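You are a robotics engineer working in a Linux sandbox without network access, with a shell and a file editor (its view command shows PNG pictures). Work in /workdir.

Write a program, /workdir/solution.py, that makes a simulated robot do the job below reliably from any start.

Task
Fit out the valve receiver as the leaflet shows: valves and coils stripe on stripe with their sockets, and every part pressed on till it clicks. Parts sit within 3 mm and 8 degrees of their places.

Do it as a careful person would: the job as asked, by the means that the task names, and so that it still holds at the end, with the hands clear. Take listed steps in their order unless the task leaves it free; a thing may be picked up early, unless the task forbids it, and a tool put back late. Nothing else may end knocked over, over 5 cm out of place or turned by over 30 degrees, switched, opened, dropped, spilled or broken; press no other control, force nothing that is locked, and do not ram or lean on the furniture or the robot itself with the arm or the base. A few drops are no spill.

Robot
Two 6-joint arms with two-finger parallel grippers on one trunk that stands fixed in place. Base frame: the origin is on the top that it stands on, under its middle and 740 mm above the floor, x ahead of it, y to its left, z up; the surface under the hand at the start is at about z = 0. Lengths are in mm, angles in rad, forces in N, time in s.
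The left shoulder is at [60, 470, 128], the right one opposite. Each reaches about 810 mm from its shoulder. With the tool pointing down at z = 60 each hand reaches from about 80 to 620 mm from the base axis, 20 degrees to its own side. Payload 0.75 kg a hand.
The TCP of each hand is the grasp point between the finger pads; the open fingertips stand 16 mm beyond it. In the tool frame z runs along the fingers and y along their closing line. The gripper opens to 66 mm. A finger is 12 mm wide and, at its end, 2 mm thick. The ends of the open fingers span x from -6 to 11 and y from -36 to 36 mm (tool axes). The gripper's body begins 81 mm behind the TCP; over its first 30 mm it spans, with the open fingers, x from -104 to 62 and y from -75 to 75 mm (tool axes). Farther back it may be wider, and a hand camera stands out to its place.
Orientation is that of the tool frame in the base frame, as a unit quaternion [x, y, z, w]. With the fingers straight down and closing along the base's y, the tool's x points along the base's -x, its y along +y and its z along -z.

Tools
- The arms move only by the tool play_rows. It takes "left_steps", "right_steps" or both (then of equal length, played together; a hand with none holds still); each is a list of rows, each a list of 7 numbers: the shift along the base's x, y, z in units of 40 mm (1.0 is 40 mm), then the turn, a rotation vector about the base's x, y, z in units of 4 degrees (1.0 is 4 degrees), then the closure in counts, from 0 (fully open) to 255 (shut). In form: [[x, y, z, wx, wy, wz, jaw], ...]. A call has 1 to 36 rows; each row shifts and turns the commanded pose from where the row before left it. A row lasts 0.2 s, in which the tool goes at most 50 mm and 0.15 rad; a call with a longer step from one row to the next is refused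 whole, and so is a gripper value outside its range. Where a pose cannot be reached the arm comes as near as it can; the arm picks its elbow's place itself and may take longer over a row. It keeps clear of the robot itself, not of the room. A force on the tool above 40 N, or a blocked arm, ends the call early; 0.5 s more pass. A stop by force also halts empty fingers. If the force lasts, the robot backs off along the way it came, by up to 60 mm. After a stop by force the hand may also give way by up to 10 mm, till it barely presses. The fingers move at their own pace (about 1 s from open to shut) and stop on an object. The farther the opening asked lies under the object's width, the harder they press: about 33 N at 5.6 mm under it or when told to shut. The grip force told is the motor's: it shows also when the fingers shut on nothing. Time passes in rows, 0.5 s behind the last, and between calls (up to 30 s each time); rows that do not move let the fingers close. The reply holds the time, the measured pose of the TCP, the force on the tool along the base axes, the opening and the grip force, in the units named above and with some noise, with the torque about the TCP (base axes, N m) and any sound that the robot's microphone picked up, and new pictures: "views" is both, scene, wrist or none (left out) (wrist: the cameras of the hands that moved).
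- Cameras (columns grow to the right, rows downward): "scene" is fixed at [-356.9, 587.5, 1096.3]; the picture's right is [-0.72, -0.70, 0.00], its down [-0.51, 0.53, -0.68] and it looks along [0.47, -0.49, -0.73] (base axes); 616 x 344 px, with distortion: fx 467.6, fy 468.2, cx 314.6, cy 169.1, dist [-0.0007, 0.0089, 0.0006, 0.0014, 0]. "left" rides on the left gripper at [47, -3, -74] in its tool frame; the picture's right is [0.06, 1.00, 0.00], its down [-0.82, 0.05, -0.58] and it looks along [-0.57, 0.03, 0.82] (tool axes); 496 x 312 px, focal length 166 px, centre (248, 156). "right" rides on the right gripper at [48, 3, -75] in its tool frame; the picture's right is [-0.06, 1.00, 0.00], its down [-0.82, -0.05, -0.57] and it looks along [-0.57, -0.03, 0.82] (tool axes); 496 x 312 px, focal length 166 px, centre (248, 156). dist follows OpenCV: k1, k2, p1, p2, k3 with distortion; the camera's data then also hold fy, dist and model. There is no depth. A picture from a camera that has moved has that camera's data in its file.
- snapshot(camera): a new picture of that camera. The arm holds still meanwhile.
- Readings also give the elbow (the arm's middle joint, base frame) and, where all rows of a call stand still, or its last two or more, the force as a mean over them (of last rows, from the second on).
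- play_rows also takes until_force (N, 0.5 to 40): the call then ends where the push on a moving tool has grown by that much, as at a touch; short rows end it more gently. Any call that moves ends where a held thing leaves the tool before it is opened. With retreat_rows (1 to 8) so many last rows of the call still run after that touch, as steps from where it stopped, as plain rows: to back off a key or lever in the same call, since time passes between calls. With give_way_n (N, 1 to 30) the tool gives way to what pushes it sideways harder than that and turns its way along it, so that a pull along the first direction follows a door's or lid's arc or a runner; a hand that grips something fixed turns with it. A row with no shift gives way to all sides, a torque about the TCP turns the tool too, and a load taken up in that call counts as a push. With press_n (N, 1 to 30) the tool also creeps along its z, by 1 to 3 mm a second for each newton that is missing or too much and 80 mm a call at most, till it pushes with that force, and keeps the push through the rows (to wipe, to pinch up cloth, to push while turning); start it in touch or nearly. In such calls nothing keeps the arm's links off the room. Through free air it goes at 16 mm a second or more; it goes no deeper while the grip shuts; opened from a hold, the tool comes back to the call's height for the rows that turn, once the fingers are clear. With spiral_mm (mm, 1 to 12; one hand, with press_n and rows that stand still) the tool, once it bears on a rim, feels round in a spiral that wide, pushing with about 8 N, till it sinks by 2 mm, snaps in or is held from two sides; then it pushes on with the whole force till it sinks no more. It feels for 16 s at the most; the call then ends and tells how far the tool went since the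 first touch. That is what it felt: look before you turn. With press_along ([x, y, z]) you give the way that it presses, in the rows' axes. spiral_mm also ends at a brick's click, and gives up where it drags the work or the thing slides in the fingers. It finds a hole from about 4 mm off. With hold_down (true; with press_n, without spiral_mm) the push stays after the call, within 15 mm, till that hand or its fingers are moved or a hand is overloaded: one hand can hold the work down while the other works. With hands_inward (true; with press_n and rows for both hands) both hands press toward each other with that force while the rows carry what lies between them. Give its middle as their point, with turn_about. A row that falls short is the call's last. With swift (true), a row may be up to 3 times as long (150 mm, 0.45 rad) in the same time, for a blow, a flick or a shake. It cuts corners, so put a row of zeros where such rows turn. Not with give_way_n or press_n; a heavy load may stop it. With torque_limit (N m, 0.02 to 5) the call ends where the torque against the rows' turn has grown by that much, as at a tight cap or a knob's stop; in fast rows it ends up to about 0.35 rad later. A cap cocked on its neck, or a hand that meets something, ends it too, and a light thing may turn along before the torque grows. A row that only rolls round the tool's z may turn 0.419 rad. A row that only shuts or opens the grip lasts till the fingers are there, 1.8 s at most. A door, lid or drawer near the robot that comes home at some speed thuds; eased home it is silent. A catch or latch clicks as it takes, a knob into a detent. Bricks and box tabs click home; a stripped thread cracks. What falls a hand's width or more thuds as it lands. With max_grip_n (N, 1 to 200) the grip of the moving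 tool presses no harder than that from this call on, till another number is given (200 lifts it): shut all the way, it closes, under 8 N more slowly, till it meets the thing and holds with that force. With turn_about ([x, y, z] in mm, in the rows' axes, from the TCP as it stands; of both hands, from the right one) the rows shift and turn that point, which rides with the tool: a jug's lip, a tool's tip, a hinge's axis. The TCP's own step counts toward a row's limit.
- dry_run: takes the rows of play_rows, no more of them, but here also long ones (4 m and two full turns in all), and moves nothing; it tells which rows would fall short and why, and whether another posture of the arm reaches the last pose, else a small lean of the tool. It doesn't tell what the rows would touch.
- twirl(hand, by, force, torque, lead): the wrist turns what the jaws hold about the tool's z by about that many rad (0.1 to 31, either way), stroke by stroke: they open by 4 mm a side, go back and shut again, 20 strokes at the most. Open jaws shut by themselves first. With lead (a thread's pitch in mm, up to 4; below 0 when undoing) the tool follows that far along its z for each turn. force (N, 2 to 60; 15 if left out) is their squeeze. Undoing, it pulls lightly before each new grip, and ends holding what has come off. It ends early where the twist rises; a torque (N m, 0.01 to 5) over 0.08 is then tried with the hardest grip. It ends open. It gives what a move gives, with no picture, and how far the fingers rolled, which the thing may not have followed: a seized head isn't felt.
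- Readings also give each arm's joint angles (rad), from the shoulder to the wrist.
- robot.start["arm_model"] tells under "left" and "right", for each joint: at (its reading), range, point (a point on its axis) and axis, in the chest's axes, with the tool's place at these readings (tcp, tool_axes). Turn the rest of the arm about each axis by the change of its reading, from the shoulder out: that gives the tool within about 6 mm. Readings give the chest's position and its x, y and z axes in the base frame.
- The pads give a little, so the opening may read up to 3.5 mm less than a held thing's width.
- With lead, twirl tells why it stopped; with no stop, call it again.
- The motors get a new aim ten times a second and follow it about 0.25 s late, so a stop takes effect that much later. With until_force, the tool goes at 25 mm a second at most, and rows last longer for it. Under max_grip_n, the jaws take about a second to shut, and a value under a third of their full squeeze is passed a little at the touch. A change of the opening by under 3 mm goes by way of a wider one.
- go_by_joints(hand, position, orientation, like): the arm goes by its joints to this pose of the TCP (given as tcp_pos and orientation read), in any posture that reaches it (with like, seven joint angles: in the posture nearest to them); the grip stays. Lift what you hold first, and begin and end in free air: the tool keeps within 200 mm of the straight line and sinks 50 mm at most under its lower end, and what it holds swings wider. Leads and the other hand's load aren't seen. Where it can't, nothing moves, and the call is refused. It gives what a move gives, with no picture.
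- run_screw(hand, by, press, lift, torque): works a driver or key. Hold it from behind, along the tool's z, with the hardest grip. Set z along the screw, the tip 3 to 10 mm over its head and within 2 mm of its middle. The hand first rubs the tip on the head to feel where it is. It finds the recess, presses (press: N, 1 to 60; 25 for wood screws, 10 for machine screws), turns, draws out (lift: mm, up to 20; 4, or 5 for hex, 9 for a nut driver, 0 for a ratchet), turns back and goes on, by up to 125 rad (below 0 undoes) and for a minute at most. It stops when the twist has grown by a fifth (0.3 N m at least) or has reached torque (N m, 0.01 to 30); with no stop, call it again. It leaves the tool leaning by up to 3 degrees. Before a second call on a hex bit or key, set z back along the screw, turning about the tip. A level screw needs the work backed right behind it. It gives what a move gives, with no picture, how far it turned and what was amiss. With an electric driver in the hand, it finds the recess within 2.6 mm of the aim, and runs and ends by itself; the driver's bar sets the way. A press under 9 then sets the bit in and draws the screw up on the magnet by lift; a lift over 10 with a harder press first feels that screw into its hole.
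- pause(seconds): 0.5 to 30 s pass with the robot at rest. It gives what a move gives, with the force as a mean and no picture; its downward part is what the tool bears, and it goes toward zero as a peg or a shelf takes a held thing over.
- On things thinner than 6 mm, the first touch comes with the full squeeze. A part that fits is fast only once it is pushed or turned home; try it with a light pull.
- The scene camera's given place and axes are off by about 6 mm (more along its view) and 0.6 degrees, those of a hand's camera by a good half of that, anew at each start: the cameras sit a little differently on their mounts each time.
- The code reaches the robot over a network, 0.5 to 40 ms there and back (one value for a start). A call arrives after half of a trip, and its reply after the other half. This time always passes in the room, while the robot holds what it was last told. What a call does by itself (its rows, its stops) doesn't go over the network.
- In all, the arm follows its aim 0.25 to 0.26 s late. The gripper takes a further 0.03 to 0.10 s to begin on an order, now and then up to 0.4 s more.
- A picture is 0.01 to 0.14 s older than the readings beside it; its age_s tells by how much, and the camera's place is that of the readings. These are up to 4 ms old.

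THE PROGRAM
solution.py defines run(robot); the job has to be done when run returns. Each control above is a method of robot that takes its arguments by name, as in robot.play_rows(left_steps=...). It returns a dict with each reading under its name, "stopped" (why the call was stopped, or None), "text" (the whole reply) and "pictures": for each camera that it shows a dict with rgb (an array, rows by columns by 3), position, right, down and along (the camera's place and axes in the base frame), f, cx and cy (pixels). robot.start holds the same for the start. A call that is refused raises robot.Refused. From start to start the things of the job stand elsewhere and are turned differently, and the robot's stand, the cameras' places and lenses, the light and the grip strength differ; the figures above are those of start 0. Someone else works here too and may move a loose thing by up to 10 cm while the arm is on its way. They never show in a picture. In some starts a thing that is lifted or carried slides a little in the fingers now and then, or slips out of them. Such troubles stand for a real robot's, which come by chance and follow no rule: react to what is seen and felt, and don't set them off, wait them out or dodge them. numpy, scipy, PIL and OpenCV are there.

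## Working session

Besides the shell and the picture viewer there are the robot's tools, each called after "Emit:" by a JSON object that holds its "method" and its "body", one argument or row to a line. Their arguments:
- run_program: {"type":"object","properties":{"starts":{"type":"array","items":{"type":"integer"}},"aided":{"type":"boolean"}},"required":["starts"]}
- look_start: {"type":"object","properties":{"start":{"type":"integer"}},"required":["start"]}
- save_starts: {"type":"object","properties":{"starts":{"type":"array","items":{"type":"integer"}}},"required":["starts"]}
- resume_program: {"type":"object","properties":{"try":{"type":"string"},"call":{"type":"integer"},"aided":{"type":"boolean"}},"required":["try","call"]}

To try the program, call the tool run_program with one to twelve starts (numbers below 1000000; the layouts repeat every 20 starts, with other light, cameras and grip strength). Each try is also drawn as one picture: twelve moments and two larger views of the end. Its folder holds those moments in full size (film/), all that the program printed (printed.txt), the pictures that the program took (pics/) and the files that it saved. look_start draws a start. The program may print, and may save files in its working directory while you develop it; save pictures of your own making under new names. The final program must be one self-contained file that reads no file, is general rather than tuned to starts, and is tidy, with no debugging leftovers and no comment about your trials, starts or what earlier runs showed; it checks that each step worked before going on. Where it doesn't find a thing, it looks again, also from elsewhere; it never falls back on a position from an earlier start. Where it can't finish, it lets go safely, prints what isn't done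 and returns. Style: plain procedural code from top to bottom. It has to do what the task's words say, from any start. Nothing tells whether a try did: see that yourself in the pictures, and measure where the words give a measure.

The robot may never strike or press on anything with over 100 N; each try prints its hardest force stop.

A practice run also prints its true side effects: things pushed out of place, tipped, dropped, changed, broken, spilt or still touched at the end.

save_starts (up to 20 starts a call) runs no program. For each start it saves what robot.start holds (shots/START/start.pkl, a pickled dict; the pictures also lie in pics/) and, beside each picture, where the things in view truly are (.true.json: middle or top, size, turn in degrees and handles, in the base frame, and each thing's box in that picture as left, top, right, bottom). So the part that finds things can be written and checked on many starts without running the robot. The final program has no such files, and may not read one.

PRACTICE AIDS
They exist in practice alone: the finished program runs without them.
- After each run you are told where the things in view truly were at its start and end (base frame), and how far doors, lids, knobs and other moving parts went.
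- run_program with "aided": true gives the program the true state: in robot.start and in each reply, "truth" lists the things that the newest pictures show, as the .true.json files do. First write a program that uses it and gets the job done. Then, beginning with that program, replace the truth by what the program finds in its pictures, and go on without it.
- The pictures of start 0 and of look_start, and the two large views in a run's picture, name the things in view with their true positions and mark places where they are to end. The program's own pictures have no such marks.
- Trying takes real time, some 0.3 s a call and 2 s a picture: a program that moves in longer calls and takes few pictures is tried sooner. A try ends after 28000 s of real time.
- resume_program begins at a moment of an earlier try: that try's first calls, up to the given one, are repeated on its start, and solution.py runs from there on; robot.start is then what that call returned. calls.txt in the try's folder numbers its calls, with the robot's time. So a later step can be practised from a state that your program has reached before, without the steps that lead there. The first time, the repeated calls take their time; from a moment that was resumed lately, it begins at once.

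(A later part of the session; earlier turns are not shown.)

```bash
cd /workdir; cat src/40_cameras.py src/43_colours.py src/45_fitting.py
```

```text
# ---------------------------------------------------------------- pictures and edges

FOCAL, CENTRE, WIDTH, HEIGHT = 166.0, np.array([247.5, 155.5]), 496, 312
# straight stretches of the outline of the finger on the +y side, with the finger to their one side
FINGER_RIM = np.array([[[0.4, 0, 15.5], [7.2, 0.1, 15.7]], [[8.9, 3.2, 13.9], [15.3, 15.5, -16.4]],
                       [[24.8, 10.5, -44], [26, 23.4, -44.1]], [[-22, 5.9, -43.4], [-2.1, 0.3, 12.7]],
                       [[10.3, 6.1, -41.9], [8.7, 5.8, -34.9]], [[17.8, 7.4, -51.3], [10.8, 6.8, -43.8]],
                       [[3.5, 7.4, -56.3], [14.9, 7.6, -56.1]]])


def project(camera, points):
    p = (np.asarray(points) - camera[:3, 3]) @ camera[:3, :3]
    return p[..., :2] / np.maximum(p[..., 2:], 1e-3) * FOCAL + CENTRE


def rays_of(camera, pixels):
    return unit(np.concatenate([(pixels - CENTRE) / FOCAL, np.ones(pixels.shape[:-1] + (1,))], -1) @ camera[:3, :3].T)


def log_colour(rgb):
    return np.log(np.asarray(rgb, np.float32) + 20)


def sample(image, pixels):
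    flat = np.clip(pixels, -9, 9999).astype(np.float32).reshape(-1, 2)
    if not len(flat):
        return np.zeros(pixels.shape[:-1] + image.shape[2:], image.dtype)
    grid = np.vstack([flat, np.zeros((-len(flat) % 256, 2), np.float32)]).reshape(-1, 256, 2)
    values = cv2.remap(image, grid, None, cv2.INTER_LINEAR, borderMode=cv2.BORDER_REPLICATE)
    return values.reshape((-1,) + image.shape[2:])[:len(flat)].reshape(pixels.shape[:-1] + image.shape[2:])


def finger_mask(camera_mount, width, margin=2):
    """1 where the picture shows a finger, and along the picture's border."""
    mask = np.zeros((HEIGHT, WIDTH), np.uint8)
    corners = np.array([[(x, y + width / 2, z) for x in (x0, x1) for y in (y0, y1)] for z, x0, x1, y0, y1 in FINGER])
    corners[0, :, 0] += [2, 2, -1, -1]
    corners[1:3, :, 0] += [2, 2, -1, -1]
    for sign in (-1, 1):
        for pair in zip(corners, corners[1:]):
            pixels = np.clip(project(camera_mount, np.vstack(pair) * [1, sign, 1]), -3000, 3000)
            cv2.fillConvexPoly(mask, cv2.convexHull(np.rint(pixels).astype(np.int32)), 1)
    mask = cv2.dilate(mask, np.ones((2 * margin + 1,) * 2))
    mask[:2] = mask[-2:] = mask[:, :2] = mask[:, -2:] = 1
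    return mask.astype(np.float32)


def model_edges(own, others, camera, mask, spacing=3.0):
    """The visible edge points of own, their outward normals in the picture, and what lies inside and outside."""
    origin = camera[:3, 3]
    pieces = [outline(s, origin, spacing / FOCAL) for s in own]
    points, tangents = np.vstack([p[0] for p in pieces]), np.vstack([p[1] for p in pieces])
    owner = np.concatenate([np.full(len(p[0]), i) for i, p in enumerate(pieces)])
    pixels = project(camera, points)
    keep = ((points - origin) @ camera[:3, 2] > 15) & (sample(mask, pixels) < 0.1)
    points, tangents, owner, pixels = points[keep], tangents[keep], owner[keep], pixels[keep]
    normals = unit(project(camera, points + 0.1 * tangents) - pixels)[:, ::-1] * [-1, 1]
    rays = rays_of(camera, np.vstack([pixels, pixels - 0.8 * normals, pixels + 0.8 * normals]))
    depth, index, colour, glassy = (a.reshape((3, len(points)) + a.shape[1:]) for a in cast(own + others, origin, rays))
    clear, shiny = np.array([(s.side is GLASS, s.side is MIRROR) for s in own])[owner].T
    flip, i = np.where(clear, glassy[2], index[2] == owner), np.arange(len(points))
    inner, outer = (1 + flip, i), (2 - flip, i)
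    foreign = (index[outer] < 0) | (index[outer] >= len(own))
    stark = np.linalg.norm(log_colour(colour[1]) - log_colour(colour[2]), axis=1) > 0.1
    keep = np.where(clear, glassy[inner] & ~glassy[outer] & (index[1] == index[2]) & foreign,
                    (index[inner] == owner) & (foreign | stark | shiny & (index[1] != index[2])))
    keep &= depth[0] > np.linalg.norm(points - origin, axis=1) - 1
    edges = dict(points=points, normals=np.where(flip[:, None], -normals, normals), inner=colour[inner],
                 outer=colour[outer], foreign=foreign, clear=clear, shiny=shiny, owner=owner)
    return Record(**{name: values[keep] for name, values in edges.items()})


def find_edges(image, pixels, edges, reach):
    """Offset along each normal to the edge that is most like the expected one, a weight for it, and how well such an
    edge would show there. What lies behind the model is taken from the picture."""
    offsets = np.arange(-reach - 2.5, reach + 2.51, 0.5)
    profile = sample(image, pixels[:, None] + offsets[None, :, None] * edges.normals[:, None])
    logs, behind, offsets = log_colour(profile), profile[:, 8:], offsets[4:-4]
    contrast, change = logs[:, 6:-2] - logs[:, 2:-6], profile[:, 5:-3] - profile[:, 3:-5]
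    steps = (np.where(edges.foreign[:, None, None], logs[:, 8:], log_colour(edges.outer)[:, None])
             - log_colour(np.where(edges.clear[:, None, None], tinted(behind), edges.inner[:, None])))
    steps = np.where(edges.shiny[:, None, None], 0.45 * unit(contrast), steps)
    size, wanted = np.linalg.norm(steps, axis=2), unit(steps)
    along, slope = (contrast * wanted).sum(2), (change * wanted).sum(2)
    fit = along - 0.5 * np.sqrt(np.maximum((contrast ** 2).sum(2) - along ** 2, 0))
    likeness = np.minimum(fit / (0.5 * np.maximum(size, 0.25)), 1.2)
    peak = (slope[:, 1:-1] >= slope[:, :-2]) & (slope[:, 1:-1] > slope[:, 2:])
    score = peak * likeness[:, 1:-1] * np.exp(-(offsets[1:-1] / reach) ** 2)
    i, k = np.arange(len(pixels)), score.argmax(1) + 1
    a, b, c = slope[i, k - 1], slope[i, k], slope[i, k + 1]
    found = offsets[k] + 0.5 * np.clip(0.5 * (a - c) / np.minimum(a - 2 * b + c, -1e-6), -1, 1)
    weight = np.clip(2 * likeness[i, k] - 0.4, 0, 1) * (score.max(1) > 0)
    return found, weight, np.maximum(np.clip(size[:, len(offsets) // 2] / 0.35, 0, 1) ** 2, weight)


def edge_motion(camera, points, normals, pivot):
    """How far each edge point moves along its normal when it is nudged about the pivot."""
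    p = (points - camera[:3, 3]) @ camera[:3, :3]
    slope = np.c_[normals, -(normals * p[:, :2]).sum(1) / p[:, 2]] * FOCAL / p[:, 2:] @ camera[:3, :3].T
    return np.c_[np.cross(points - pivot, slope), slope]


def robust_step(motion, found, weight, reach, stiffness, strain):
    """The step that best explains the edge offsets, against a spring that is already strained."""
    step = np.zeros(motion.shape[1])
    for _ in range(4):
        trust = weight / (1 + ((found - motion @ step) / (0.3 * reach)) ** 2) ** 2
        information = motion.T @ (motion * trust[:, None])
        step = np.linalg.solve(information + stiffness, motion.T @ (trust * found) - stiffness @ strain)
    return step, trust, information


def coarse_turn(image, pixels, edges, reach):
    """The turn of the camera, up to reach degrees, that lays the most model edges on edges of the picture."""
    soft = cv2.GaussianBlur(log_colour(image), (0, 0), 1.2)
    gradient = np.dstack([cv2.Sobel(soft, -1, 1, 0), cv2.Sobel(soft, -1, 0, 1)]) / 8
    some = slice(None, None, len(pixels) // 300 + 1)
    steps, normals = (log_colour(edges.outer) - log_colour(edges.inner))[some], edges.normals[some]
    wanted = (np.c_[steps * normals[:, :1], steps * normals[:, 1:]] / (0.2 * (steps ** 2).sum(1) + 0.004)[:, None])
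    rays = rays_of(np.eye(4), pixels[some])
    pans = np.radians(np.arange(-reach, reach + 0.01, 0.7))
    best = (-1, None)
    for roll in np.radians(np.arange(-reach, reach + 0.01, 1.5)):
        turns = np.array([turn((a, b, roll)) for a in pans for b in pans])
        spots = np.rint(project(np.eye(4), np.einsum("rij,nj->rni", turns, rays))).astype(int)
        seen = gradient[np.clip(spots[..., 1], 0, HEIGHT - 1), np.clip(spots[..., 0], 0, WIDTH - 1)]
        scores = np.clip(np.einsum("rnk,nk->rn", seen, wanted.astype(np.float32)), -0.3, 1).mean(1)
        best = max(best, (scores.max(), turns[scores.argmax()].T), key=lambda pair: pair[0])
    return best[1]


# ---------------------------------------------------------------- calibration

def new_hand(side):
    picture = robot.start["pictures"][side]
    camera = pose(turn(turn_vector(np.c_[picture["right"], picture["down"], picture["along"]])), picture["position"])
    spread = np.r_[np.radians([1.0, 1.0, 1.0, 3.0, 2.0, 4.0]), np.radians([0.8, 0.8, 1.0]), [16, 16, 4],
                   np.radians([0.4, 0.4, 0.4]), [4, 3, 4]]
    hand = Record(side=side, mount=inverse(tool_pose(robot.start, side)) @ camera, errors=np.zeros(18),
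                  covariance=np.diag(spread ** 2), slack=np.zeros(6), idle=0.0, jaw=0.0, held=None, grip=np.eye(4))
    calibrate_mount(hand, picture["rgb"])
    return hand


def learn(hand, sensitivity, innovation, noise):
    """One Kalman update of the hand's errors."""
    gain = hand.covariance @ sensitivity.T @ np.linalg.inv(sensitivity @ hand.covariance @ sensitivity.T + noise)
    hand.errors = hand.errors + gain @ innovation
    hand.covariance = (np.eye(18) - gain @ sensitivity) @ hand.covariance


def calibrate_mount(hand, rgb):
    """Finds how the camera sits on the hand from the outline of the open fingers."""
    image = rgb.astype(np.float32)
    along = FINGER_RIM[:, 1] - FINGER_RIM[:, 0]
    points = (FINGER_RIM[:, :1] + np.linspace(0, 1, 12)[:, None] * along[:, None]).reshape(-1, 3)
    points, along = points + [0, FULL_OPENING / 2, 0], np.repeat(along, 12, 0)
    points, along = np.vstack([points, points * [1, -1, 1]]), np.vstack([along, along * [-1, 1, -1]])
    stiffness, fits = np.diag([1e4] * 3 + [0.05] * 3), []
    for start in [(0, 0, 0)] + [tuple(7 * sign * axis) for axis in np.eye(3) for sign in (-1, 1)]:
        camera = shift(*start) @ hand.mount
        for reach in (20, 14, 9, 6, 4, 2):
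            pixels = project(camera, points)
            normals = unit(project(camera, points + 0.01 * along) - pixels)[:, ::-1] * [1, -1]
            edges = Record(normals=normals, inner=0 * normals[:, :1] + BLACK, outer=0 * normals[:, :1] + (85, 85, 85),
                           **dict.fromkeys(("foreign", "clear", "shiny"), np.zeros(len(points), bool)))
            found, weight, _ = find_edges(image, pixels, edges, reach)
            weight = weight * ((pixels > 2) & (pixels < [WIDTH - 3, HEIGHT - 3])).all(1)
            step, trust, information = robust_step(-edge_motion(camera, points, normals, camera[:3, 3]), found,
                                                   weight, reach, stiffness, difference(camera, hand.mount))
            camera = nudged(camera, step)
        fits.append((trust.mean(), camera, information))
    quality, camera, information = max(fits, key=lambda fit: fit[0])
    if quality > 0.35:
        noise = 3 * np.linalg.inv(information + stiffness) + np.diag([0.002] * 3 + [0.3] * 3) ** 2
        learn(hand, np.eye(18)[12:], difference(camera, mount(hand)), noise)


def fit_camera(view, camera, doubt, others, mask):
    """Lays the receiver's edges on the view's from this pose of its camera on. Returns how well they lie there, the
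    pose, and what the fit tells about it."""
    stiffness, reaches = np.linalg.inv(2 * doubt), (3, 2, 1.5)
    edges = model_edges(world.receiver, others, camera, mask)
    if len(edges.points) < 100:
        return 0.0, camera, stiffness
    blur = np.degrees(np.sqrt(np.diag(doubt)[:3].max() + np.diag(doubt)[3:].max() / 200 ** 2))
    if blur > 0.5:
        camera = camera @ pose(coarse_turn(view.image, project(camera, edges.points), edges, min(11, 1 + 2.5 * blur)))
        reaches = (6, 5, 4, 3, 2, 1.5)
    for reach in reaches:
        if reach in (6, 4):
            edges = model_edges(world.receiver, others, camera, mask)
        found, weight, _ = find_edges(view.image, project(camera, edges.points), edges, reach)
        step, trust, information = robust_step(-edge_motion(camera, edges.points, edges.normals, camera[:3, 3]),
                                               found, weight, reach, stiffness, difference(camera, view.camera))
        camera = nudged(camera, step)
    return trust.sum() / max(len(trust), 160), camera, information + stiffness


def locate_camera(hand, rgb):
    """The view of this picture, with the camera's pose fitted to the receiver; the hand learns from the fit."""
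    q = read_joints(hand)
    expected = tool_at(hand, q) @ mount(hand)
    sensitivity = np.stack([difference(tool_at(hand, q, e) @ mount(hand, e), expected) / 1e-4
                            for e in hand.errors + 1e-4 * np.eye(18)], 1)
    scatter = np.diag([0.002] * 3 + [0.6] * 3) ** 2
    doubt = sensitivity @ hand.covariance @ sensitivity.T + scatter
    view = Record(image=rgb.astype(np.float32), camera=expected, hand=hand, joints=q, mount=mount(hand),
                  mask=finger_mask(mount(hand), opening(hand)))
    mask = view.mask.copy()
    if hand.held:
        pixels = project(mount(hand), apply(hand.grip, hand.held.kind.points))
        hull = cv2.convexHull(np.rint(np.clip(pixels, -3000, 3000)).astype(np.int32))
        cv2.fillConvexPoly(mask, hull, 1)
        cv2.polylines(mask, [hull], True, 1, 9)
    shifts = np.vstack([[0, 0, 0], rz(np.radians(np.arange(0, 360, 60))) @ [25, 0, 0]])[:7 if doubt[3, 3] > 100 else 1]
    view.quality, camera, information = max((fit_camera(view, start, doubt, part_solids() + TABLE, mask)
                                             for start in pose(position=shifts) @ expected), key=lambda fit: fit[0])
    if view.quality > 0.25:
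        view.camera = camera
        learn(hand, sensitivity, difference(camera, expected), scatter + 4 * np.linalg.inv(information))
        view.mount = mount(hand)
    return view


def look(hand):
    picture = take_reply(robot.snapshot(camera=hand.side))["pictures"][hand.side]
    view = locate_camera(hand, picture["rgb"])
    set_against(view)
    return view



# ---------------------------------------------------------------- colours

PIXELS = np.stack(np.meshgrid(np.arange(0.5, WIDTH, 2), np.arange(0.5, HEIGHT, 2)), -1)
PALETTE = np.array([BLACK, (66, 68, 68), MIRROR, (140, 36, 32), (28, 85, 42), (140, 108, 25), (30, 44, 100),
                    (75, 36, 28), (75, 36, 12)], np.float32)
VIVID = np.std(log_colour(PALETTE), 1)
PITCH = 4.0


def unlikeness(image, expected, darkest, brightest, palest, tolerance):
    """How far each pixel is from the expected colour, which may be shaded, lit or paled within these limits."""
    wanted = log_colour(expected * np.clip(image.sum(-1) / expected.sum(-1), darkest, brightest)[..., None])
    logs = log_colour(image)
    tone, wanted_tone = logs - logs.mean(-1, keepdims=True), wanted - wanted.mean(-1, keepdims=True)
    strength = np.clip((tone * wanted_tone).sum(-1) / ((wanted_tone ** 2).sum(-1) + 1e-6), palest, 2 - palest)
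    off_tone = ((tone - strength[..., None] * wanted_tone) ** 2).sum(-1)
    return np.log1p(((logs - wanted).mean(-1) ** 2 / 9 + off_tone) / tolerance ** 2)


def set_against(view):
    """Notes in the view how far the fixed things are, its white-balanced picture, and where that shows others."""
    solids = world.receiver + world.fixtures + TABLE
    solids += [s for part in world.parts if part.seated for s in placed(part.pose, part.kind.solids)]
    depth, _, colour, _ = cast(solids, view.camera[:3, 3], rays_of(view.camera, PIXELS).reshape(-1, 3))
    view.depth, expected = (cv2.resize(np.float32(values).reshape(*PIXELS.shape[:2], -1), (WIDTH, HEIGHT))
                            for values in (np.minimum(depth, 2000), colour))
    image, expected = cv2.GaussianBlur(view.image, (0, 0), 0.6), cv2.GaussianBlur(expected, (0, 0), 1.0)
    ratio = np.log((image + 1) / (expected + 1))[view.mask == 0][::7]
    tones = ratio - ratio.mean(1, keepdims=True)
    plain = np.argsort(np.abs(tones).sum(1) + view.depth[view.mask == 0][::7] / 2000)[:len(tones) // 3]
    view.balanced = image / np.exp(np.median(tones[plain], 0) + np.percentile(ratio[plain].mean(1), 70))
    tolerance = 0.035 + 0.07 * cv2.morphologyEx(log_colour(expected), cv2.MORPH_GRADIENT, np.ones((3, 3))).max(2)
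    view.strange = np.min([unlikeness(view.balanced, np.roll(expected, offset, (0, 1)), 0.55, 1.2, 0.9, tolerance)
                           for offset in ((0, 0), (1, 1), (1, -1), (-1, 1), (-1, -1))], 0).clip(0, 3)


def likeness(colours, strange, shade):
    """How much more these colours look like a shade of the palette than like the background."""
    return np.clip(strange - unlikeness(colours, PALETTE[shade], 0.5, 1.9, 0.55, 0.035 + 0.15 * VIVID[shade]), -1.5, 2)


def sight(view, points):
    """Where the view shows these points, and how well."""
    pixels, back = project(view.camera, points), view.camera[:3, 3] - points
    far = np.linalg.norm(back, axis=-1)
    seen = (1 - sample(view.mask, pixels)) * (sample(view.depth, pixels) > far - 6) * (back @ view.camera[:3, 2] < 0)
    return pixels, np.float32(seen * np.minimum(250 / far, 1.2) ** 2 * np.clip(back[..., 2] / far / 0.3 - 1.3, 0, 1))


def probes(kind, rotation):
    """Points on and round a part that is turned so, from its middle, with a weight and a shade for each."""
    solids = placed(pose(rotation) @ shift(0, 0, -kind.length / 2), kind.solids)
    step = PITCH * (1 + (kind.length > 50))
    places = np.dstack(np.meshgrid(*[np.arange(-80, 81, step)] * 2)).reshape(-1, 2)
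    rays = unit(np.c_[places, np.full(len(places), -3000)])
    depth, index, colours, _ = cast(solids, 3000 * UP, rays)
    points, colours = 3000 * UP + rays[index >= 0] * depth[index >= 0, None], colours[index >= 0]
    if rotation[2, 2] > 0.9:
        core = (np.arange(20, kind.length - 10, 5) - kind.length / 2)[:, None] * rotation[:, 2]
        points = np.vstack([points, core])
        colours = np.vstack([colours] + [cast(solids, p + [0, 200, 0], -np.eye(3)[1:2])[2] for p in core])
    shades = np.linalg.norm(log_colour(colours)[:, None] - log_colour(PALETTE), axis=2).argmin(1)
    weights = (0.3 + VIVID[shades]) / np.sqrt(np.bincount(shades)[shades])
    gaps = np.linalg.norm(places[:, None] - points[:, :2], axis=2)
    ring = np.abs(gaps.min(1) - 5 - 1.3 * step) < step / 2
    nearest = gaps[ring].argmin(1)
    return (np.vstack([points, np.c_[places[ring], points[nearest, 2]]]),
            np.r_[weights / weights.sum(), np.full(len(nearest), -0.9 / len(nearest))], np.r_[shades, shades[nearest]])


def colour_merit(kind, m, views):
    """How much the colours in the views speak for a part of this kind at m."""
    points, weights, shades = probes(kind, m[:3, :3])
    total, seen = np.zeros(len(points)), 0.4
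    for view in views:
        pixels, worth = sight(view, points + apply(m, UP * kind.length / 2))
        total += worth * likeness(sample(view.balanced, pixels), sample(view.strange, pixels), shades)
        seen = seen + worth
    return weights @ np.where(weights > 0, total / seen, np.maximum(total / seen, 0))


def pin_sign(m, view):
    """How clearly the view shows a crystal's two pins below m."""
    across = np.arange(-1.5, 1.6, 0.5)[:, None] + [-3, 0, 3]
    points = np.array([[[[(x + dx, 0, z) for z in (2, 4, 6)] for dx in row] for row in across] for x in (-6.2, 6.2)])
    pixels, worth = sight(view, apply(m, points.reshape(-1, 3)).reshape(points.shape))
    left, middle, right = np.moveaxis(log_colour(sample(view.image, pixels)).mean(-1), 2, 0)
    ridges = np.maximum(np.minimum(middle - left, middle - right), np.minimum(left - middle, right - middle))
    return worth.min() * np.clip(6 * ridges.mean(2).min(0).max(), 0, 1)


def mouth_sign(m, view):
    """How much the foot of a can at m looks open: dull grey, where a closed end would mirror the ground."""
    points = apply(m, rz(np.arange(0, 6.2, 0.4)) @ [10, 0, 0])
    pixels, worth = sight(view, points)
    rays = unit(points - view.camera[:3, 3])
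    facing = rays @ m[:3, 2]
    mirrored = cast(world.receiver + TABLE, m[:3, 3], rays - 2 * facing[:, None] * m[:3, 2])[2]
    colours = sample(view.balanced, pixels)
    signs = unlikeness(colours, mirrored, 0.6, 1.1, 0.5, 0.04) - unlikeness(colours, PALETTE[1], 0.6, 1.25, 1, 0.04)
    return np.mean(worth * (facing > 0.35) * signs.clip(-1, 1))


# ---------------------------------------------------------------- fitting parts to pictures

def frame_of(view, in_hand):
    return view.camera @ inverse(view.mount) if in_hand else np.eye(4)


def fit_solids(solids, start, views, others, stiffness, reaches, in_hand=False):
    """Lays the solids' edges on those of the views. Returns their pose and the share of edges found in each view."""
    m = start
    for reach in reaches:
        motions, matches = [], []
        for view in views:
            frame = frame_of(view, in_hand)
            edges = model_edges(placed(frame @ m, solids), others, view.camera, view.mask, 2.0)
            matches.append(find_edges(view.image, project(view.camera, edges.points), edges, reach))
            motions.append(edge_motion(inverse(frame) @ view.camera, apply(inverse(frame), edges.points),
                                       edges.normals, m[:3, 3]))
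        found, weight, _ = np.hstack(matches)
        step = robust_step(np.vstack(motions), found, weight, reach, stiffness, difference(m, start))[0]
        m = nudged(m, step)
    return m, np.array([weight @ np.exp(-(found - motion @ step) ** 2) / (showing.sum() + 10)
                        for motion, (found, weight, showing) in zip(motions, matches)])


def fit_part(part, start, views, others, springs, reaches, in_hand=False):
    """Fits the part from the pose start on. springs: how stiffly it is held there, in turn and in place."""
    kind, middle = part.kind, shift(0, 0, part.kind.length / 2)
    stiffness = np.diag(np.array(springs, float))
    stiffness[:3, :3] += 1e6 * (kind.turn_step < 90) * np.outer(start[:3, 2], start[:3, 2])
    solids = placed(inverse(middle) @ pose(rz(part.stripe)), kind.solids)
    m, shares = fit_solids(solids, start @ middle, views, others, stiffness, reaches, in_hand)
    return m @ inverse(middle), shares


def stripe_seen(part):
    return part.evidence.max() > 0.35


def stripe_signs(part, m, view, others):
    """For each degree round the base of the part at m, how much the view speaks for or against a stripe there."""
    out = rz(np.radians(np.arange(360))) @ [0, -1, 0]
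    points = apply(m, out * part.kind.stripe + np.array([18.5, 21, 23.5, 26])[:, None, None] * UP)
    to_camera, pixels = view.camera[:3, 3] - points, project(view.camera, points)
    far = np.linalg.norm(to_camera, axis=2)
    facing = (unit(to_camera) * (out @ m[:3, :3].T)).sum(2)
    depth = cast(others, view.camera[:3, 3], -unit(to_camera).reshape(-1, 3))[0].reshape(far.shape)
    seen = (facing > 0.1) & (sample(view.mask, pixels) < 0.5) & (depth > far - 3) & (to_camera @ view.camera[:3, 2] < 0)
    white = (sample(view.image, pixels).min(2) * seen).sum(0) / np.maximum(seen.sum(0), 1)
    seen, degrees = seen.sum(0) >= 2, np.arange(360)
    along, step = unit(pixels[3] - pixels[0]), np.roll(pixels[1], 1, 0) - pixels[1]
    scale = np.maximum(np.abs(along[:, 0] * step[:, 1] - along[:, 1] * step[:, 0]), 0.03)
    gap = np.minimum(6.5 + 1.7 / scale, 26).astype(int)
    flanks = [np.where(seen[k], white[k], np.nan) for k in ((degrees - gap) % 360, (degrees + gap) % 360)]
    middle = np.mean([np.roll(white, k) for k in range(-5, 6)], 0)
    ridge = np.log((middle + 15) / (np.fmax(*flanks) + 15)) * np.where(np.isnan(sum(flanks)), 0.6, 1)
    usable = np.roll(seen, 6) & np.roll(seen, -6) & ~np.isnan(ridge)
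    return np.where(usable, np.minimum(scale / 0.25, 1.2) ** 2 * (ridge.clip(0) - 0.42), 0)


def look_for_stripe(part, m, view, others):
    """Gathers what the view tells of the white stripe, and places the stripe where it is seen or may be hidden."""
    angles = np.radians(np.arange(360))
    part.evidence = part.evidence + stripe_signs(part, m, view, others)
    if stripe_seen(part):
        weights = np.maximum(part.evidence - 0.3 * part.evidence.max(), 0)
        weights *= np.abs(wrap(angles - angles[part.evidence.argmax()])) < 0.3
        part.stripe = np.angle(weights @ np.exp(1j * angles))
    else:
        part.stripe = angles[(np.exp(4 * np.cos(angles[:, None] - angles)) @ part.evidence).argmax()]


def surroundings(part):
    return world.receiver + TABLE + [s for other in world.parts if other is not part and not other.hand
                               for s in placed(other.pose, other.kind.solids)]


def middle_of(part):
    return apply(part.pose, UP * part.kind.length / 2)


def judge(part, start, views, reaches):
    """Fits the resting part to the views from start on. Returns its pose, and how well edges and colours agree."""
    m, shares = fit_part(part, start, views, surroundings(part), (100, 100, 60, 0.03, 0.03, 0.15), reaches)
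    return m, shares.sum() / (len(shares) + 0.2) + 0.2 * colour_merit(part.kind, m, views)


def lies(m):
    return np.abs(m[..., 2, 2]) < 0.6


def end_for_end(kind):
    return pose(ry(np.pi), UP * (kind.length + kind.pins))


def tell_ends(part, views, all_views):
    """Weighs what the views tell of which end of a lying part is which, and turns it round if they speak for that."""
    kind, options = part.kind, []
    if not lies(part.pose):
        part.ends = 1.0
        return
    for start in (part.pose, part.pose @ end_for_end(kind)):
        m, promise = judge(part, start, views, (4, 3, 2, 1.5))
        sign = mouth_sign if kind.pins == 0 else pin_sign if kind.turn_step == 90 else lambda *_: 0
        options.append((promise + 0.2 * sum(sign(m, view) for view in all_views), m, promise))
    margin = part.ends + options[0][0] - options[1][0]
    _, part.pose, part.promise = options[int(margin < 0)]
    part.ends, part.evidence = abs(margin), part.evidence * (margin >= 0)


def see_part(part, view):
    """Refines the pose of a resting part by one more view. Tells whether the view shows it there."""
    m, promise = max((judge(part, part.pose, [view], reaches) for reaches in ((4, 3, 2, 1.5), (10, 7, 5, 3, 2, 1.5))),
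                     key=lambda fit: fit[1])
    note("promise", promise)
    if promise < 0.36:
        return False
    moved = np.linalg.norm(apply(m, UP * part.kind.length / 2) - middle_of(part)) > 4
    part.views = [view] if moved else part.views[-2:] + [view]
    part.pose, part.promise = judge(part, m, part.views, (2, 1.5))
    if part.ends < 0.4:
        tell_ends(part, [view], [view])
    if part.kind.stripe:
        part.evidence *= 1 - moved
        look_for_stripe(part, part.pose, view, surroundings(part))
    return True


def fit_grip(hand, start, view):
    """The held part's pose in the tool's frame, fitted from start on, and the share of its edges that the view shows."""
    springs = (2000, 30, 600, 0.02, 0.3, 0.02)
    m, shares = fit_part(hand.held, start, [view], surroundings(hand.held), springs, (8, 6, 4, 3, 2, 1.5), True)
    return m, shares[0]


def see_grip(hand, view):
    """Finds how the part lies in the fingers, where it may have swung or slid. Tells whether the view shows it."""
    part, fits = hand.held, []
    for pivot, slip in ((0, 0), (0, 7), (0, -7), (0.25, 0), (-0.25, 0), (0, 14), (0, -14), (0.5, 0), (-0.5, 0)):
        start = shift(*PAD) @ pose(ry(pivot)) @ shift(*-PAD) @ hand.grip @ shift(0, 0, -slip)
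        fits.append(fit_grip(hand, start, view))
        if fits[0][1] > 0.6:
            break
    else:
        if part.kind.turn_step == 90:
            fits.append(fit_grip(hand, hand.grip @ end_for_end(part.kind), view))
    m, share = max(fits, key=lambda fit: fit[1] + 0.05 * (fit is fits[0]))
    note("share", share, fits[0][1])
    if share > 0.3:
        hand.grip = m
    if part.kind.stripe:
        part.evidence *= 0.3
        look_for_stripe(part, frame_of(view, True) @ hand.grip, view, surroundings(part))
    return share > 0.3
```

```bash
cd /workdir; cat src/70_handling.py src/90_run.py
```

```text
# ---------------------------------------------------------------- picking up, putting down and pressing home

TOUCH, FIRM = 6.0, 22.0
# where to try for a hole next, forwards and sideways from where it is seen
SEARCH = ((0, 0), (0, 0), (1.5, 0), (-1.5, 0), (0, 1.5), (0, -1.5))


def note(*words):
    pass


def offset(hand, aim):
    """How the held part, or else the tool, lies against where the tool's pose aim would put it."""
    return difference(tool(hand) @ hand.grip, aim @ hand.grip)


def come_down(hand, goal, tolerance, sway=5.0):
    """Brings the tool over goal within the tolerance, a little above it. Tells whether that worked."""
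    for attempt in range(6):
        if not swoop(hand, raised(goal, 4 if attempt else 8), sway):
            return False
        off = offset(hand, goal)
        note("swoop", off[3:], np.degrees(off[:3]), hand.idle)
        if max(np.hypot(*off[3:5]) / tolerance, off[5] / 14, np.linalg.norm(off[:3]) / 0.03) < 1 + 0.2 * attempt:
            return True
    return False


def lower(hand, goal, slack):
    """Goes on down to within slack of goal's height, unless something bears the hand. Returns the height left."""
    above = offset(hand, goal)[5]
    for _ in range(14):
        if above < slack:
            break
        if above > 28:
            step = 12
            slide(hand, raised(goal, above - step), 6.0)
        else:
            step = np.clip(0.8 * above, 2.5, 6)
            nudge(hand, [move(-UP * step / 2)] * 2 + [STILL])
        before, above = above, offset(hand, goal)[5]
        note("lower", offset(hand, goal)[3:], push(hand))
        if push(hand) > TOUCH and before - above < 0.6 * step or world.reading["stopped"]:
            break
    return above


def rock(hand, step, radius, twist):
    """Shifts the held part by step while its foot goes round a circle and it twists about the upright."""
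    a = np.radians(np.arange(0, 360, 60))
    circle = np.c_[0 * a, 0 * a, twist * np.sin(a), radius * np.cos(a), radius * np.sin(a), 0 * a]
    nudge(hand, np.diff(np.vstack([STILL, circle, STILL]), axis=0) + move(step) / 7,
          turn_about=list(tool(hand)[:3, :3] @ hand.grip[:3, 3]))


def feel_in(hand, aim, inside):
    """Lowers the held part, and rubs it round lightly if it is borne too soon. Tells whether it got below inside."""
    lower(hand, aim, min(inside - 2, 4))
    for rub in range(3):
        off = offset(hand, aim)
        if off[5] < inside or off[5] > 28 or clicked():
            break
        rock(hand, np.r_[-0.7 * off[3:5], np.clip(push(hand) - TOUCH - 1, -4, 3)], 2 + rub, 0.07 + 0.035 * rub)
        note("rub", offset(hand, aim)[3:], np.degrees(offset(hand, aim)[:3]), push(hand))
    return offset(hand, aim)[5] < inside


def clicked():
    heard = [sound for sound in world.sounds if any(word in sound for word in ("snap", "click", "pop"))]
    return bool(heard) and "pop" not in heard[-1]


def push_home(hand, aim):
    """Rocks the part down until it clicks or the push is firm, then eases off. A push alone would spread the arm, so
    it also pulls inwards."""
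    stroke = 4 * (UP + 0.37 * outward(hand))
    for _ in range(9):
        if clicked() or push(hand) > FIRM or offset(hand, aim)[5] < -5 or world.reading["stopped"]:
            break
        rock(hand, -stroke, 1.5, 0.04)
        note("push", offset(hand, aim)[3:], np.degrees(offset(hand, aim)[:3]), push(hand), world.sounds)
    for _ in range(6):
        if push(hand) > 2 * TOUCH:
            nudge(hand, [move(stroke), STILL])


def holds_fast(hand, seat):
    """Pulls at the part with a grip so light that it slips on a part that has clicked home. Tells whether it did."""
    nudge(hand, [STILL] * 4, max_grip_n=2)
    before = tool(hand)
    for _ in range(6):
        if tool(hand)[2, 3] < before[2, 3] + 6:
            nudge(hand, [move(3 * UP)] * 2 + [STILL])
    view = look(hand)
    frame = frame_of(view, True)
    fits = [fit_grip(hand, start, view) for start in (hand.grip, inverse(frame) @ before @ hand.grip)]
    hand.grip = max(fits, key=lambda fit: fit[1])[0]
    note("pulled", tool(hand)[2, 3] - before[2, 3], [(frame @ m)[:3, 3] - seat[:3, 3] for m, _ in fits], [s for _, s in fits], world.sounds)
    return np.linalg.norm((frame @ hand.grip)[:3, 3] - seat[:3, 3]) < 4.5


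def roomiest(ground, kind, m, width):
    """The opening, and the tool's pose at or just above m, that leave the fingers the most room."""
    options = [(min(width + more, FULL_OPENING), raised(m, lift * kind.bite), penalty + 3 * lift)
               for more, penalty in ((32, 0), (WIDE, 0.4), (12, 1.2), (NARROW, 2.5)) for lift in (0, 0.15, 0.3, 0.45)]
    return min(options, key=lambda option: ROOM_COST[hand_room(ground, option[1], option[0])] + option[2])[:2]


def look_before(hand, ground, m):
    """Takes the open hand to where its camera overlooks the grasp m. Tells whether it got there."""
    poses = [raised(m @ shift(10, 0, -back), lift) for lift in (0, 25, 50) for back in (60, 85)]
    poses = np.concatenate([poses, tool_at(hand, ladder(hand, joints_for(hand, m))[3:])])
    good = (leeway(joints_for(hand, poses)) > 0.01) & (hand_room(ground, poses, FULL_OPENING) >= 4)
    hand.jaw = 0.0
    return good.any() and travel(hand, ground, poses[good.argmax()])


def still_there(part, hand):
    """Looks at the part. Tells whether it lies about as it was thought to."""
    before = part.pose
    part.lost = not see_part(part, look(hand)) and not part.trusted
    change = difference(part.pose, before)
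    note("seen", change[3:], np.degrees(change[:3]), "stripe", part.evidence.max(), np.degrees(part.stripe), part.ends)
    return not part.lost and np.linalg.norm(change[3:]) < 9 and np.linalg.norm(change[:3]) < 0.3


def let_go(hand, width):
    """Opens the fingers and lifts the hand clear."""
    part = hand.held
    set_opening(hand, width)
    hand.held, hand.grip, part.hand, part.views = None, np.eye(4), None, []
    rise(hand, terrain())


def lose(hand):
    """Lets go of a part that has slipped out of the fingers or will not stay as it is, to be looked for."""
    part = hand.held
    part.pose, part.lost = tool(hand) @ hand.grip, True
    part.pose[2, 3] = 0
    let_go(hand, FULL_OPENING)


def check_grip(hand):
    """Looks how the part lies in the fingers. Returns the view, or None if the part has slipped out."""
    view = look(hand)
    if opening(hand) < 0.4 * min(width for _, width in hand.held.kind.holds):
        lose(hand)
        return None
    see_grip(hand, view)
    note("grip", view.quality, opening(hand), hand.grip[:3, 3], hand.grip[:3, 2], "stripe", hand.held.evidence.max(), np.degrees(hand.held.stripe))
    return view


def pick_up(part, choice):
    """Grips the part and lifts it. Tells whether it hangs in the fingers."""
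    hand, ground = choice.hand, terrain([part])
    width, goal = roomiest(ground, part.kind, part.pose @ choice.approach, choice.passing)
    hand.jaw = jaw_count(width)
    if not travel(hand, terrain(), raised(goal, 28)) or not still_there(part, hand):
        return False
    width, goal = roomiest(ground, part.kind, part.pose @ choice.approach, choice.passing)
    hand.jaw, part.trusted = jaw_count(width), False
    note("pick", "open", width, "pose", part.pose[:3, 3], part.pose[:3, 2])
    sway = 5 if lies(part.pose) else np.clip((width - choice.passing) / 2 - 5, 0, 5)
    if not come_down(hand, goal, 1.8, sway) or lower(hand, goal, 1) > 1 + 0.4 * part.kind.bite:
        rise(hand, terrain())
        return False
    grip = inverse(choice.grasp) @ choice.approach @ inverse(tool(hand)) @ part.pose
    set_opening(hand, 0)
    hand.held, part.hand = part, hand
    hand.grip = shift(0, -apply(grip, apply(choice.grasp, PAD) * UP)[1], 0) @ grip
    note("shut", opening(hand), "expected", choice.width)
    if not choice.width - 6 < opening(hand) < choice.width + 4:
        let_go(hand, width)
        return False
    rise(hand, ground)
    return check_grip(hand) is not None


def line_up(hand, ground, view, poses, entry, tolerance):
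    """Brings the held part just over the nearest of these poses. Returns the tool's pose that would put it there, going
    by the view, or None if it cannot be done."""
    nearest = poses[((tool(hand) @ hand.grip)[:3, :3] * poses[:, :3, :3]).sum((1, 2)).argmax()]
    aim = tool_at(hand, view.joints) @ inverse(frame_of(view, True)) @ nearest @ inverse(hand.grip)
    free = hand_room(ground, raised(aim, 2), opening(hand)) > 0 and leeway(joints_for(hand, aim)) > 0
    note("line up", aim, free)
    return aim if free and come_down(hand, raised(aim, entry + 2), tolerance) else None


def put_down(hand, ground, m):
    """Sets the held part down in the pose m, which may be in a ring. Tells whether that worked."""
    part, entry = hand.held, 0 if lies(m) else height_at(ground[..., 0], m[:3, 3]) - m[2, 3]
    if not travel(hand, ground, raised(m, entry + 24) @ inverse(hand.grip)):
        return False
    for _ in range(3):
        view = check_grip(hand)
        aim = view and line_up(hand, ground, view, m[None], entry, 1.5 if entry else 4)
        if aim is None:
            return False
        if feel_in(hand, aim, 6) and lower(hand, aim, 1) < 5:
            note("down", offset(hand, aim)[3:], np.degrees(offset(hand, aim)[:3]), push(hand))
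            part.pose = shift(*offset(hand, aim)[3:5] * (not entry), 0) @ m
            let_go(hand, roomiest(ground, part.kind, aim, part.kind.widest)[0])
            return True
        slide(hand, raised(aim, entry + 18), 8.0)
    return False


def lay_aside(hand):
    """Sets the held part down on any free place, however it lies in the fingers."""
    ground = terrain()
    points = np.vstack([apply(hand.grip, hand.held.kind.points), finger_points(FULL_OPENING)])
    for spot in free_spots(ground, 40, 10):
        for heading in (0, 45, -45, 90, -90):
            m = pose(leaning(heading, 0), spot + UP * points[:, 2].max())
            if hand_room(ground, raised(m, 2), FULL_OPENING) > 2 and travel(hand, ground, raised(m, 20)):
                swoop(hand, raised(m, 12), 0)
                lower(hand, m, 1)
                return lose(hand)
    lose(hand)


def leave_seated(hand, ground, aim, seat):
    """Lets go of the part that has been pressed home, and looks whether it stays there."""
    part = hand.held
    part.pose, world.sounds = pose((aim @ hand.grip)[:3, :3], seat[:3, 3]), []
    seated = part.pose
    let_go(hand, roomiest(ground, part.kind, aim, part.kind.widest - 2)[0])
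    see_part(part, look(hand))
    note("left", difference(part.pose, seated)[3:], np.degrees(difference(part.pose, seated)[:3]))
    part.lost = any("pop" in sound for sound in world.sounds)
    if not part.lost and np.linalg.norm(middle_of(part) - apply(seated, UP * part.kind.length / 2)) < 7:
        part.pose, part.seated = seated, True


def press_home(hand, ground, seat):
    """Fits the held part into its seat and lets go of it, or else keeps it in the hand."""
    part, kind, barred = hand.held, hand.held.kind, 0
    poses = seat_poses(part, seat) @ inverse(hand.grip)
    if not travel(hand, ground, raised(poses[fitting_cost([hand], ground, kind, poses, seat)[0].argmin()], kind.entry + 22)):
        return
    for forwards, sideways in SEARCH:
        view = check_grip(hand)
        if view is None or kind.stripe and not stripe_seen(part):
            return
        across = tool(hand)[:3, 1] * [1, 1, 0]
        place = shift(*sideways * across + forwards * np.cross(across, UP)) @ seat
        aim = line_up(hand, ground, view, seat_poses(part, place), kind.entry, 1.0)
        if aim is None:
            return
        world.sounds = []
        if feel_in(hand, aim, min(kind.entry - 3.5, 7.5)):
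            push_home(hand, aim)
            if clicked() and offset(hand, aim)[5] < 5 or holds_fast(hand, seat):
                return leave_seated(hand, ground, aim, seat)
            set_opening(hand, 0)
        barred += offset(hand, aim)[5] > 60
        slide(hand, raised(aim, kind.entry + 18), 8.0)
        if barred == 2:  # only the closed end of a can is borne so high
            hand.grip = hand.grip @ end_for_end(kind)
            return


# ---------------------------------------------------------------- the job

STUCK = 70.0


def seat_of(step):
    _, place, height = STEPS[step]
    return world.board @ pose(rz(-np.pi / 2), (*place, height))


def steps_for(part):
    return [step for step, (name, _, _) in enumerate(STEPS) if name == part.kind.name]


def loose_parts():
    return [part for part in world.parts if not part.seated and not part.lost]


def carry_on(hand, plan, may_fit):
    """Brings the held part to its seat or, failing that, to a resting place."""
    part = hand.held
    if abs(wrap(part.stripe - plan.stripe)) > 0.2:
        plan = make_plan(part, plan.seat, plan.ground)
    for _ in range(5):
        target = choose_target(hand, plan, may_fit and (stripe_seen(part) or not part.kind.stripe))
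        note("target", target.cost, target.fits, target.pose[:3, 3], target.pose[:3, 2])
        if target.cost >= NEVER:
            break
        if target.fits:
            press_home(hand, terrain(), plan.seat)
            may_fit = False
        elif not put_down(hand, terrain(), target.pose):
            plan.resting[np.linalg.norm(plan.rests[:, :3, 3] - target.pose[:3, 3], axis=1) < 1] += 20
        if not hand.held or check_grip(hand) is None:
            return
    lay_aside(hand)


def move_part(part, plan, may_fit):
    """Picks the part up once, and fits it or puts it down where it is better placed."""
    choice = choose_grasp(part, plan, terrain([part]), may_fit)
    hand = choice.hand
    note("choice", part.kind.name, choice.cost, hand.side, part.pose @ choice.approach, apply(choice.grasp, PAD)[2])
    park(other_hand(hand), terrain())
    if look_before(hand, terrain(), part.pose @ choice.approach):
        if not still_there(part, hand) or may_fit and abs(wrap(part.stripe - plan.stripe)) > 0.25:
            return
        if pick_up(part, choice):
            part.failures = []
            return carry_on(hand, plan, may_fit)
    part.failures.append((hand.side, choice.grasp))


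def clear_ahead(step):
    """Moves those parts out that will be hard to get at once the parts before them are fitted."""
    for _ in range(5):
        find_lost()
        urgent = []
        for part in loose_parts():
            last = steps_for(part)[-1]
            fitted = [s for k in range(step, last) for s in placed(seat_of(k), KINDS[STEPS[k][0]].hull)]
            later = terrain([other for other in loose_parts() if steps_for(other)[-1] <= last], fitted)
            grasps = grasp_set(part.kind)
            if not fitted or access_cost(list(world.hands.values()), later, part.kind, part.pose @ grasps.poses,
                                         passing_width(part.kind, part.pose, grasps.width)).min() < 4:
                continue
            plan = make_plan(part, seat_of(last), terrain([part], fitted))
            cost = choose_grasp(part, plan, terrain([part]), False).cost
            if cost < min(choose_grasp(part, plan, later, True).cost - 3, STUCK):
                urgent.append((cost, part, plan))
        if not urgent:
            return
        note("early")
        move_part(*min(urgent, key=lambda option: option[0])[1:], False)


def make_room(part, plan, cost):
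    """Moves a neighbour away if that makes the part much easier to take. Tells whether there was one."""
    place = part.pose[:3, 3]
    near = [other for other in loose_parts() if other is not part and np.linalg.norm(other.pose[:3, 3] - place) < 190]
    near.sort(key=lambda other: np.linalg.norm(other.pose[:3, 3] - place))
    for group in [[other] for other in near] + [near]:
        if choose_grasp(part, plan, terrain([part] + group), True).cost < min(cost - 14, STUCK):
            for other in group:
                ground = terrain([other], [cone(place[0], place[1], 0, 100, 90, 90)])
                other_plan = make_plan(other, seat_of(steps_for(other)[-1]), ground)
                if choose_grasp(other, other_plan, terrain([other]), False).cost < STUCK:
                    note("make room")
                    move_part(other, other_plan, False)
                    return True
    return False


def fit_step(step):
    """Fits one part of the leaflet. Tells whether that worked."""
    searches = 0
    for _ in range(16):
        find_lost()
        options = [(choose_grasp(part, plan, plan.ground, True).cost, part, plan) for part in loose_parts()
                   if step in steps_for(part) for plan in [make_plan(part, seat_of(step), terrain([part]))]]
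        cost, part, plan = min(options, key=lambda option: option[0], default=(NEVER, None, None))
        if part and cost > 30 and make_room(part, plan, cost):
            continue
        if cost < NEVER:
            move_part(part, plan, True)
            if part.seated:
                return True
        elif searches < 2:
            searches += 1
            if part:
                part.lost = True
            else:
                search_everywhere()
        else:
            break
    return False


def fit_out(done):
    """Takes the leaflet's steps in order, noting those that are done. Nothing goes over an empty seat."""
    for step, (name, place, _) in enumerate(STEPS):
        if all(earlier in done for earlier in range(step) if STEPS[earlier][1] == place):
            clear_ahead(step)
            note("STEP", step, name)
            if fit_step(step):
                done.append(step)


def run(given_robot):
    global robot
    robot, done = given_robot, []
    take_reply(robot.start)
    try:
        if get_to_know_the_place():
            fit_out(done)
    except robot.Refused as refusal:
        print("The robot refused a call:", refusal)
    for hand in world.hands.values():
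        if hand.held:
            lay_aside(hand)
        park(hand, terrain())
    undone = [name for step, (name, _, _) in enumerate(STEPS) if step not in done]
    print("Not fitted: " + ", ".join(undone) if undone else "Every part is pressed home.")
```

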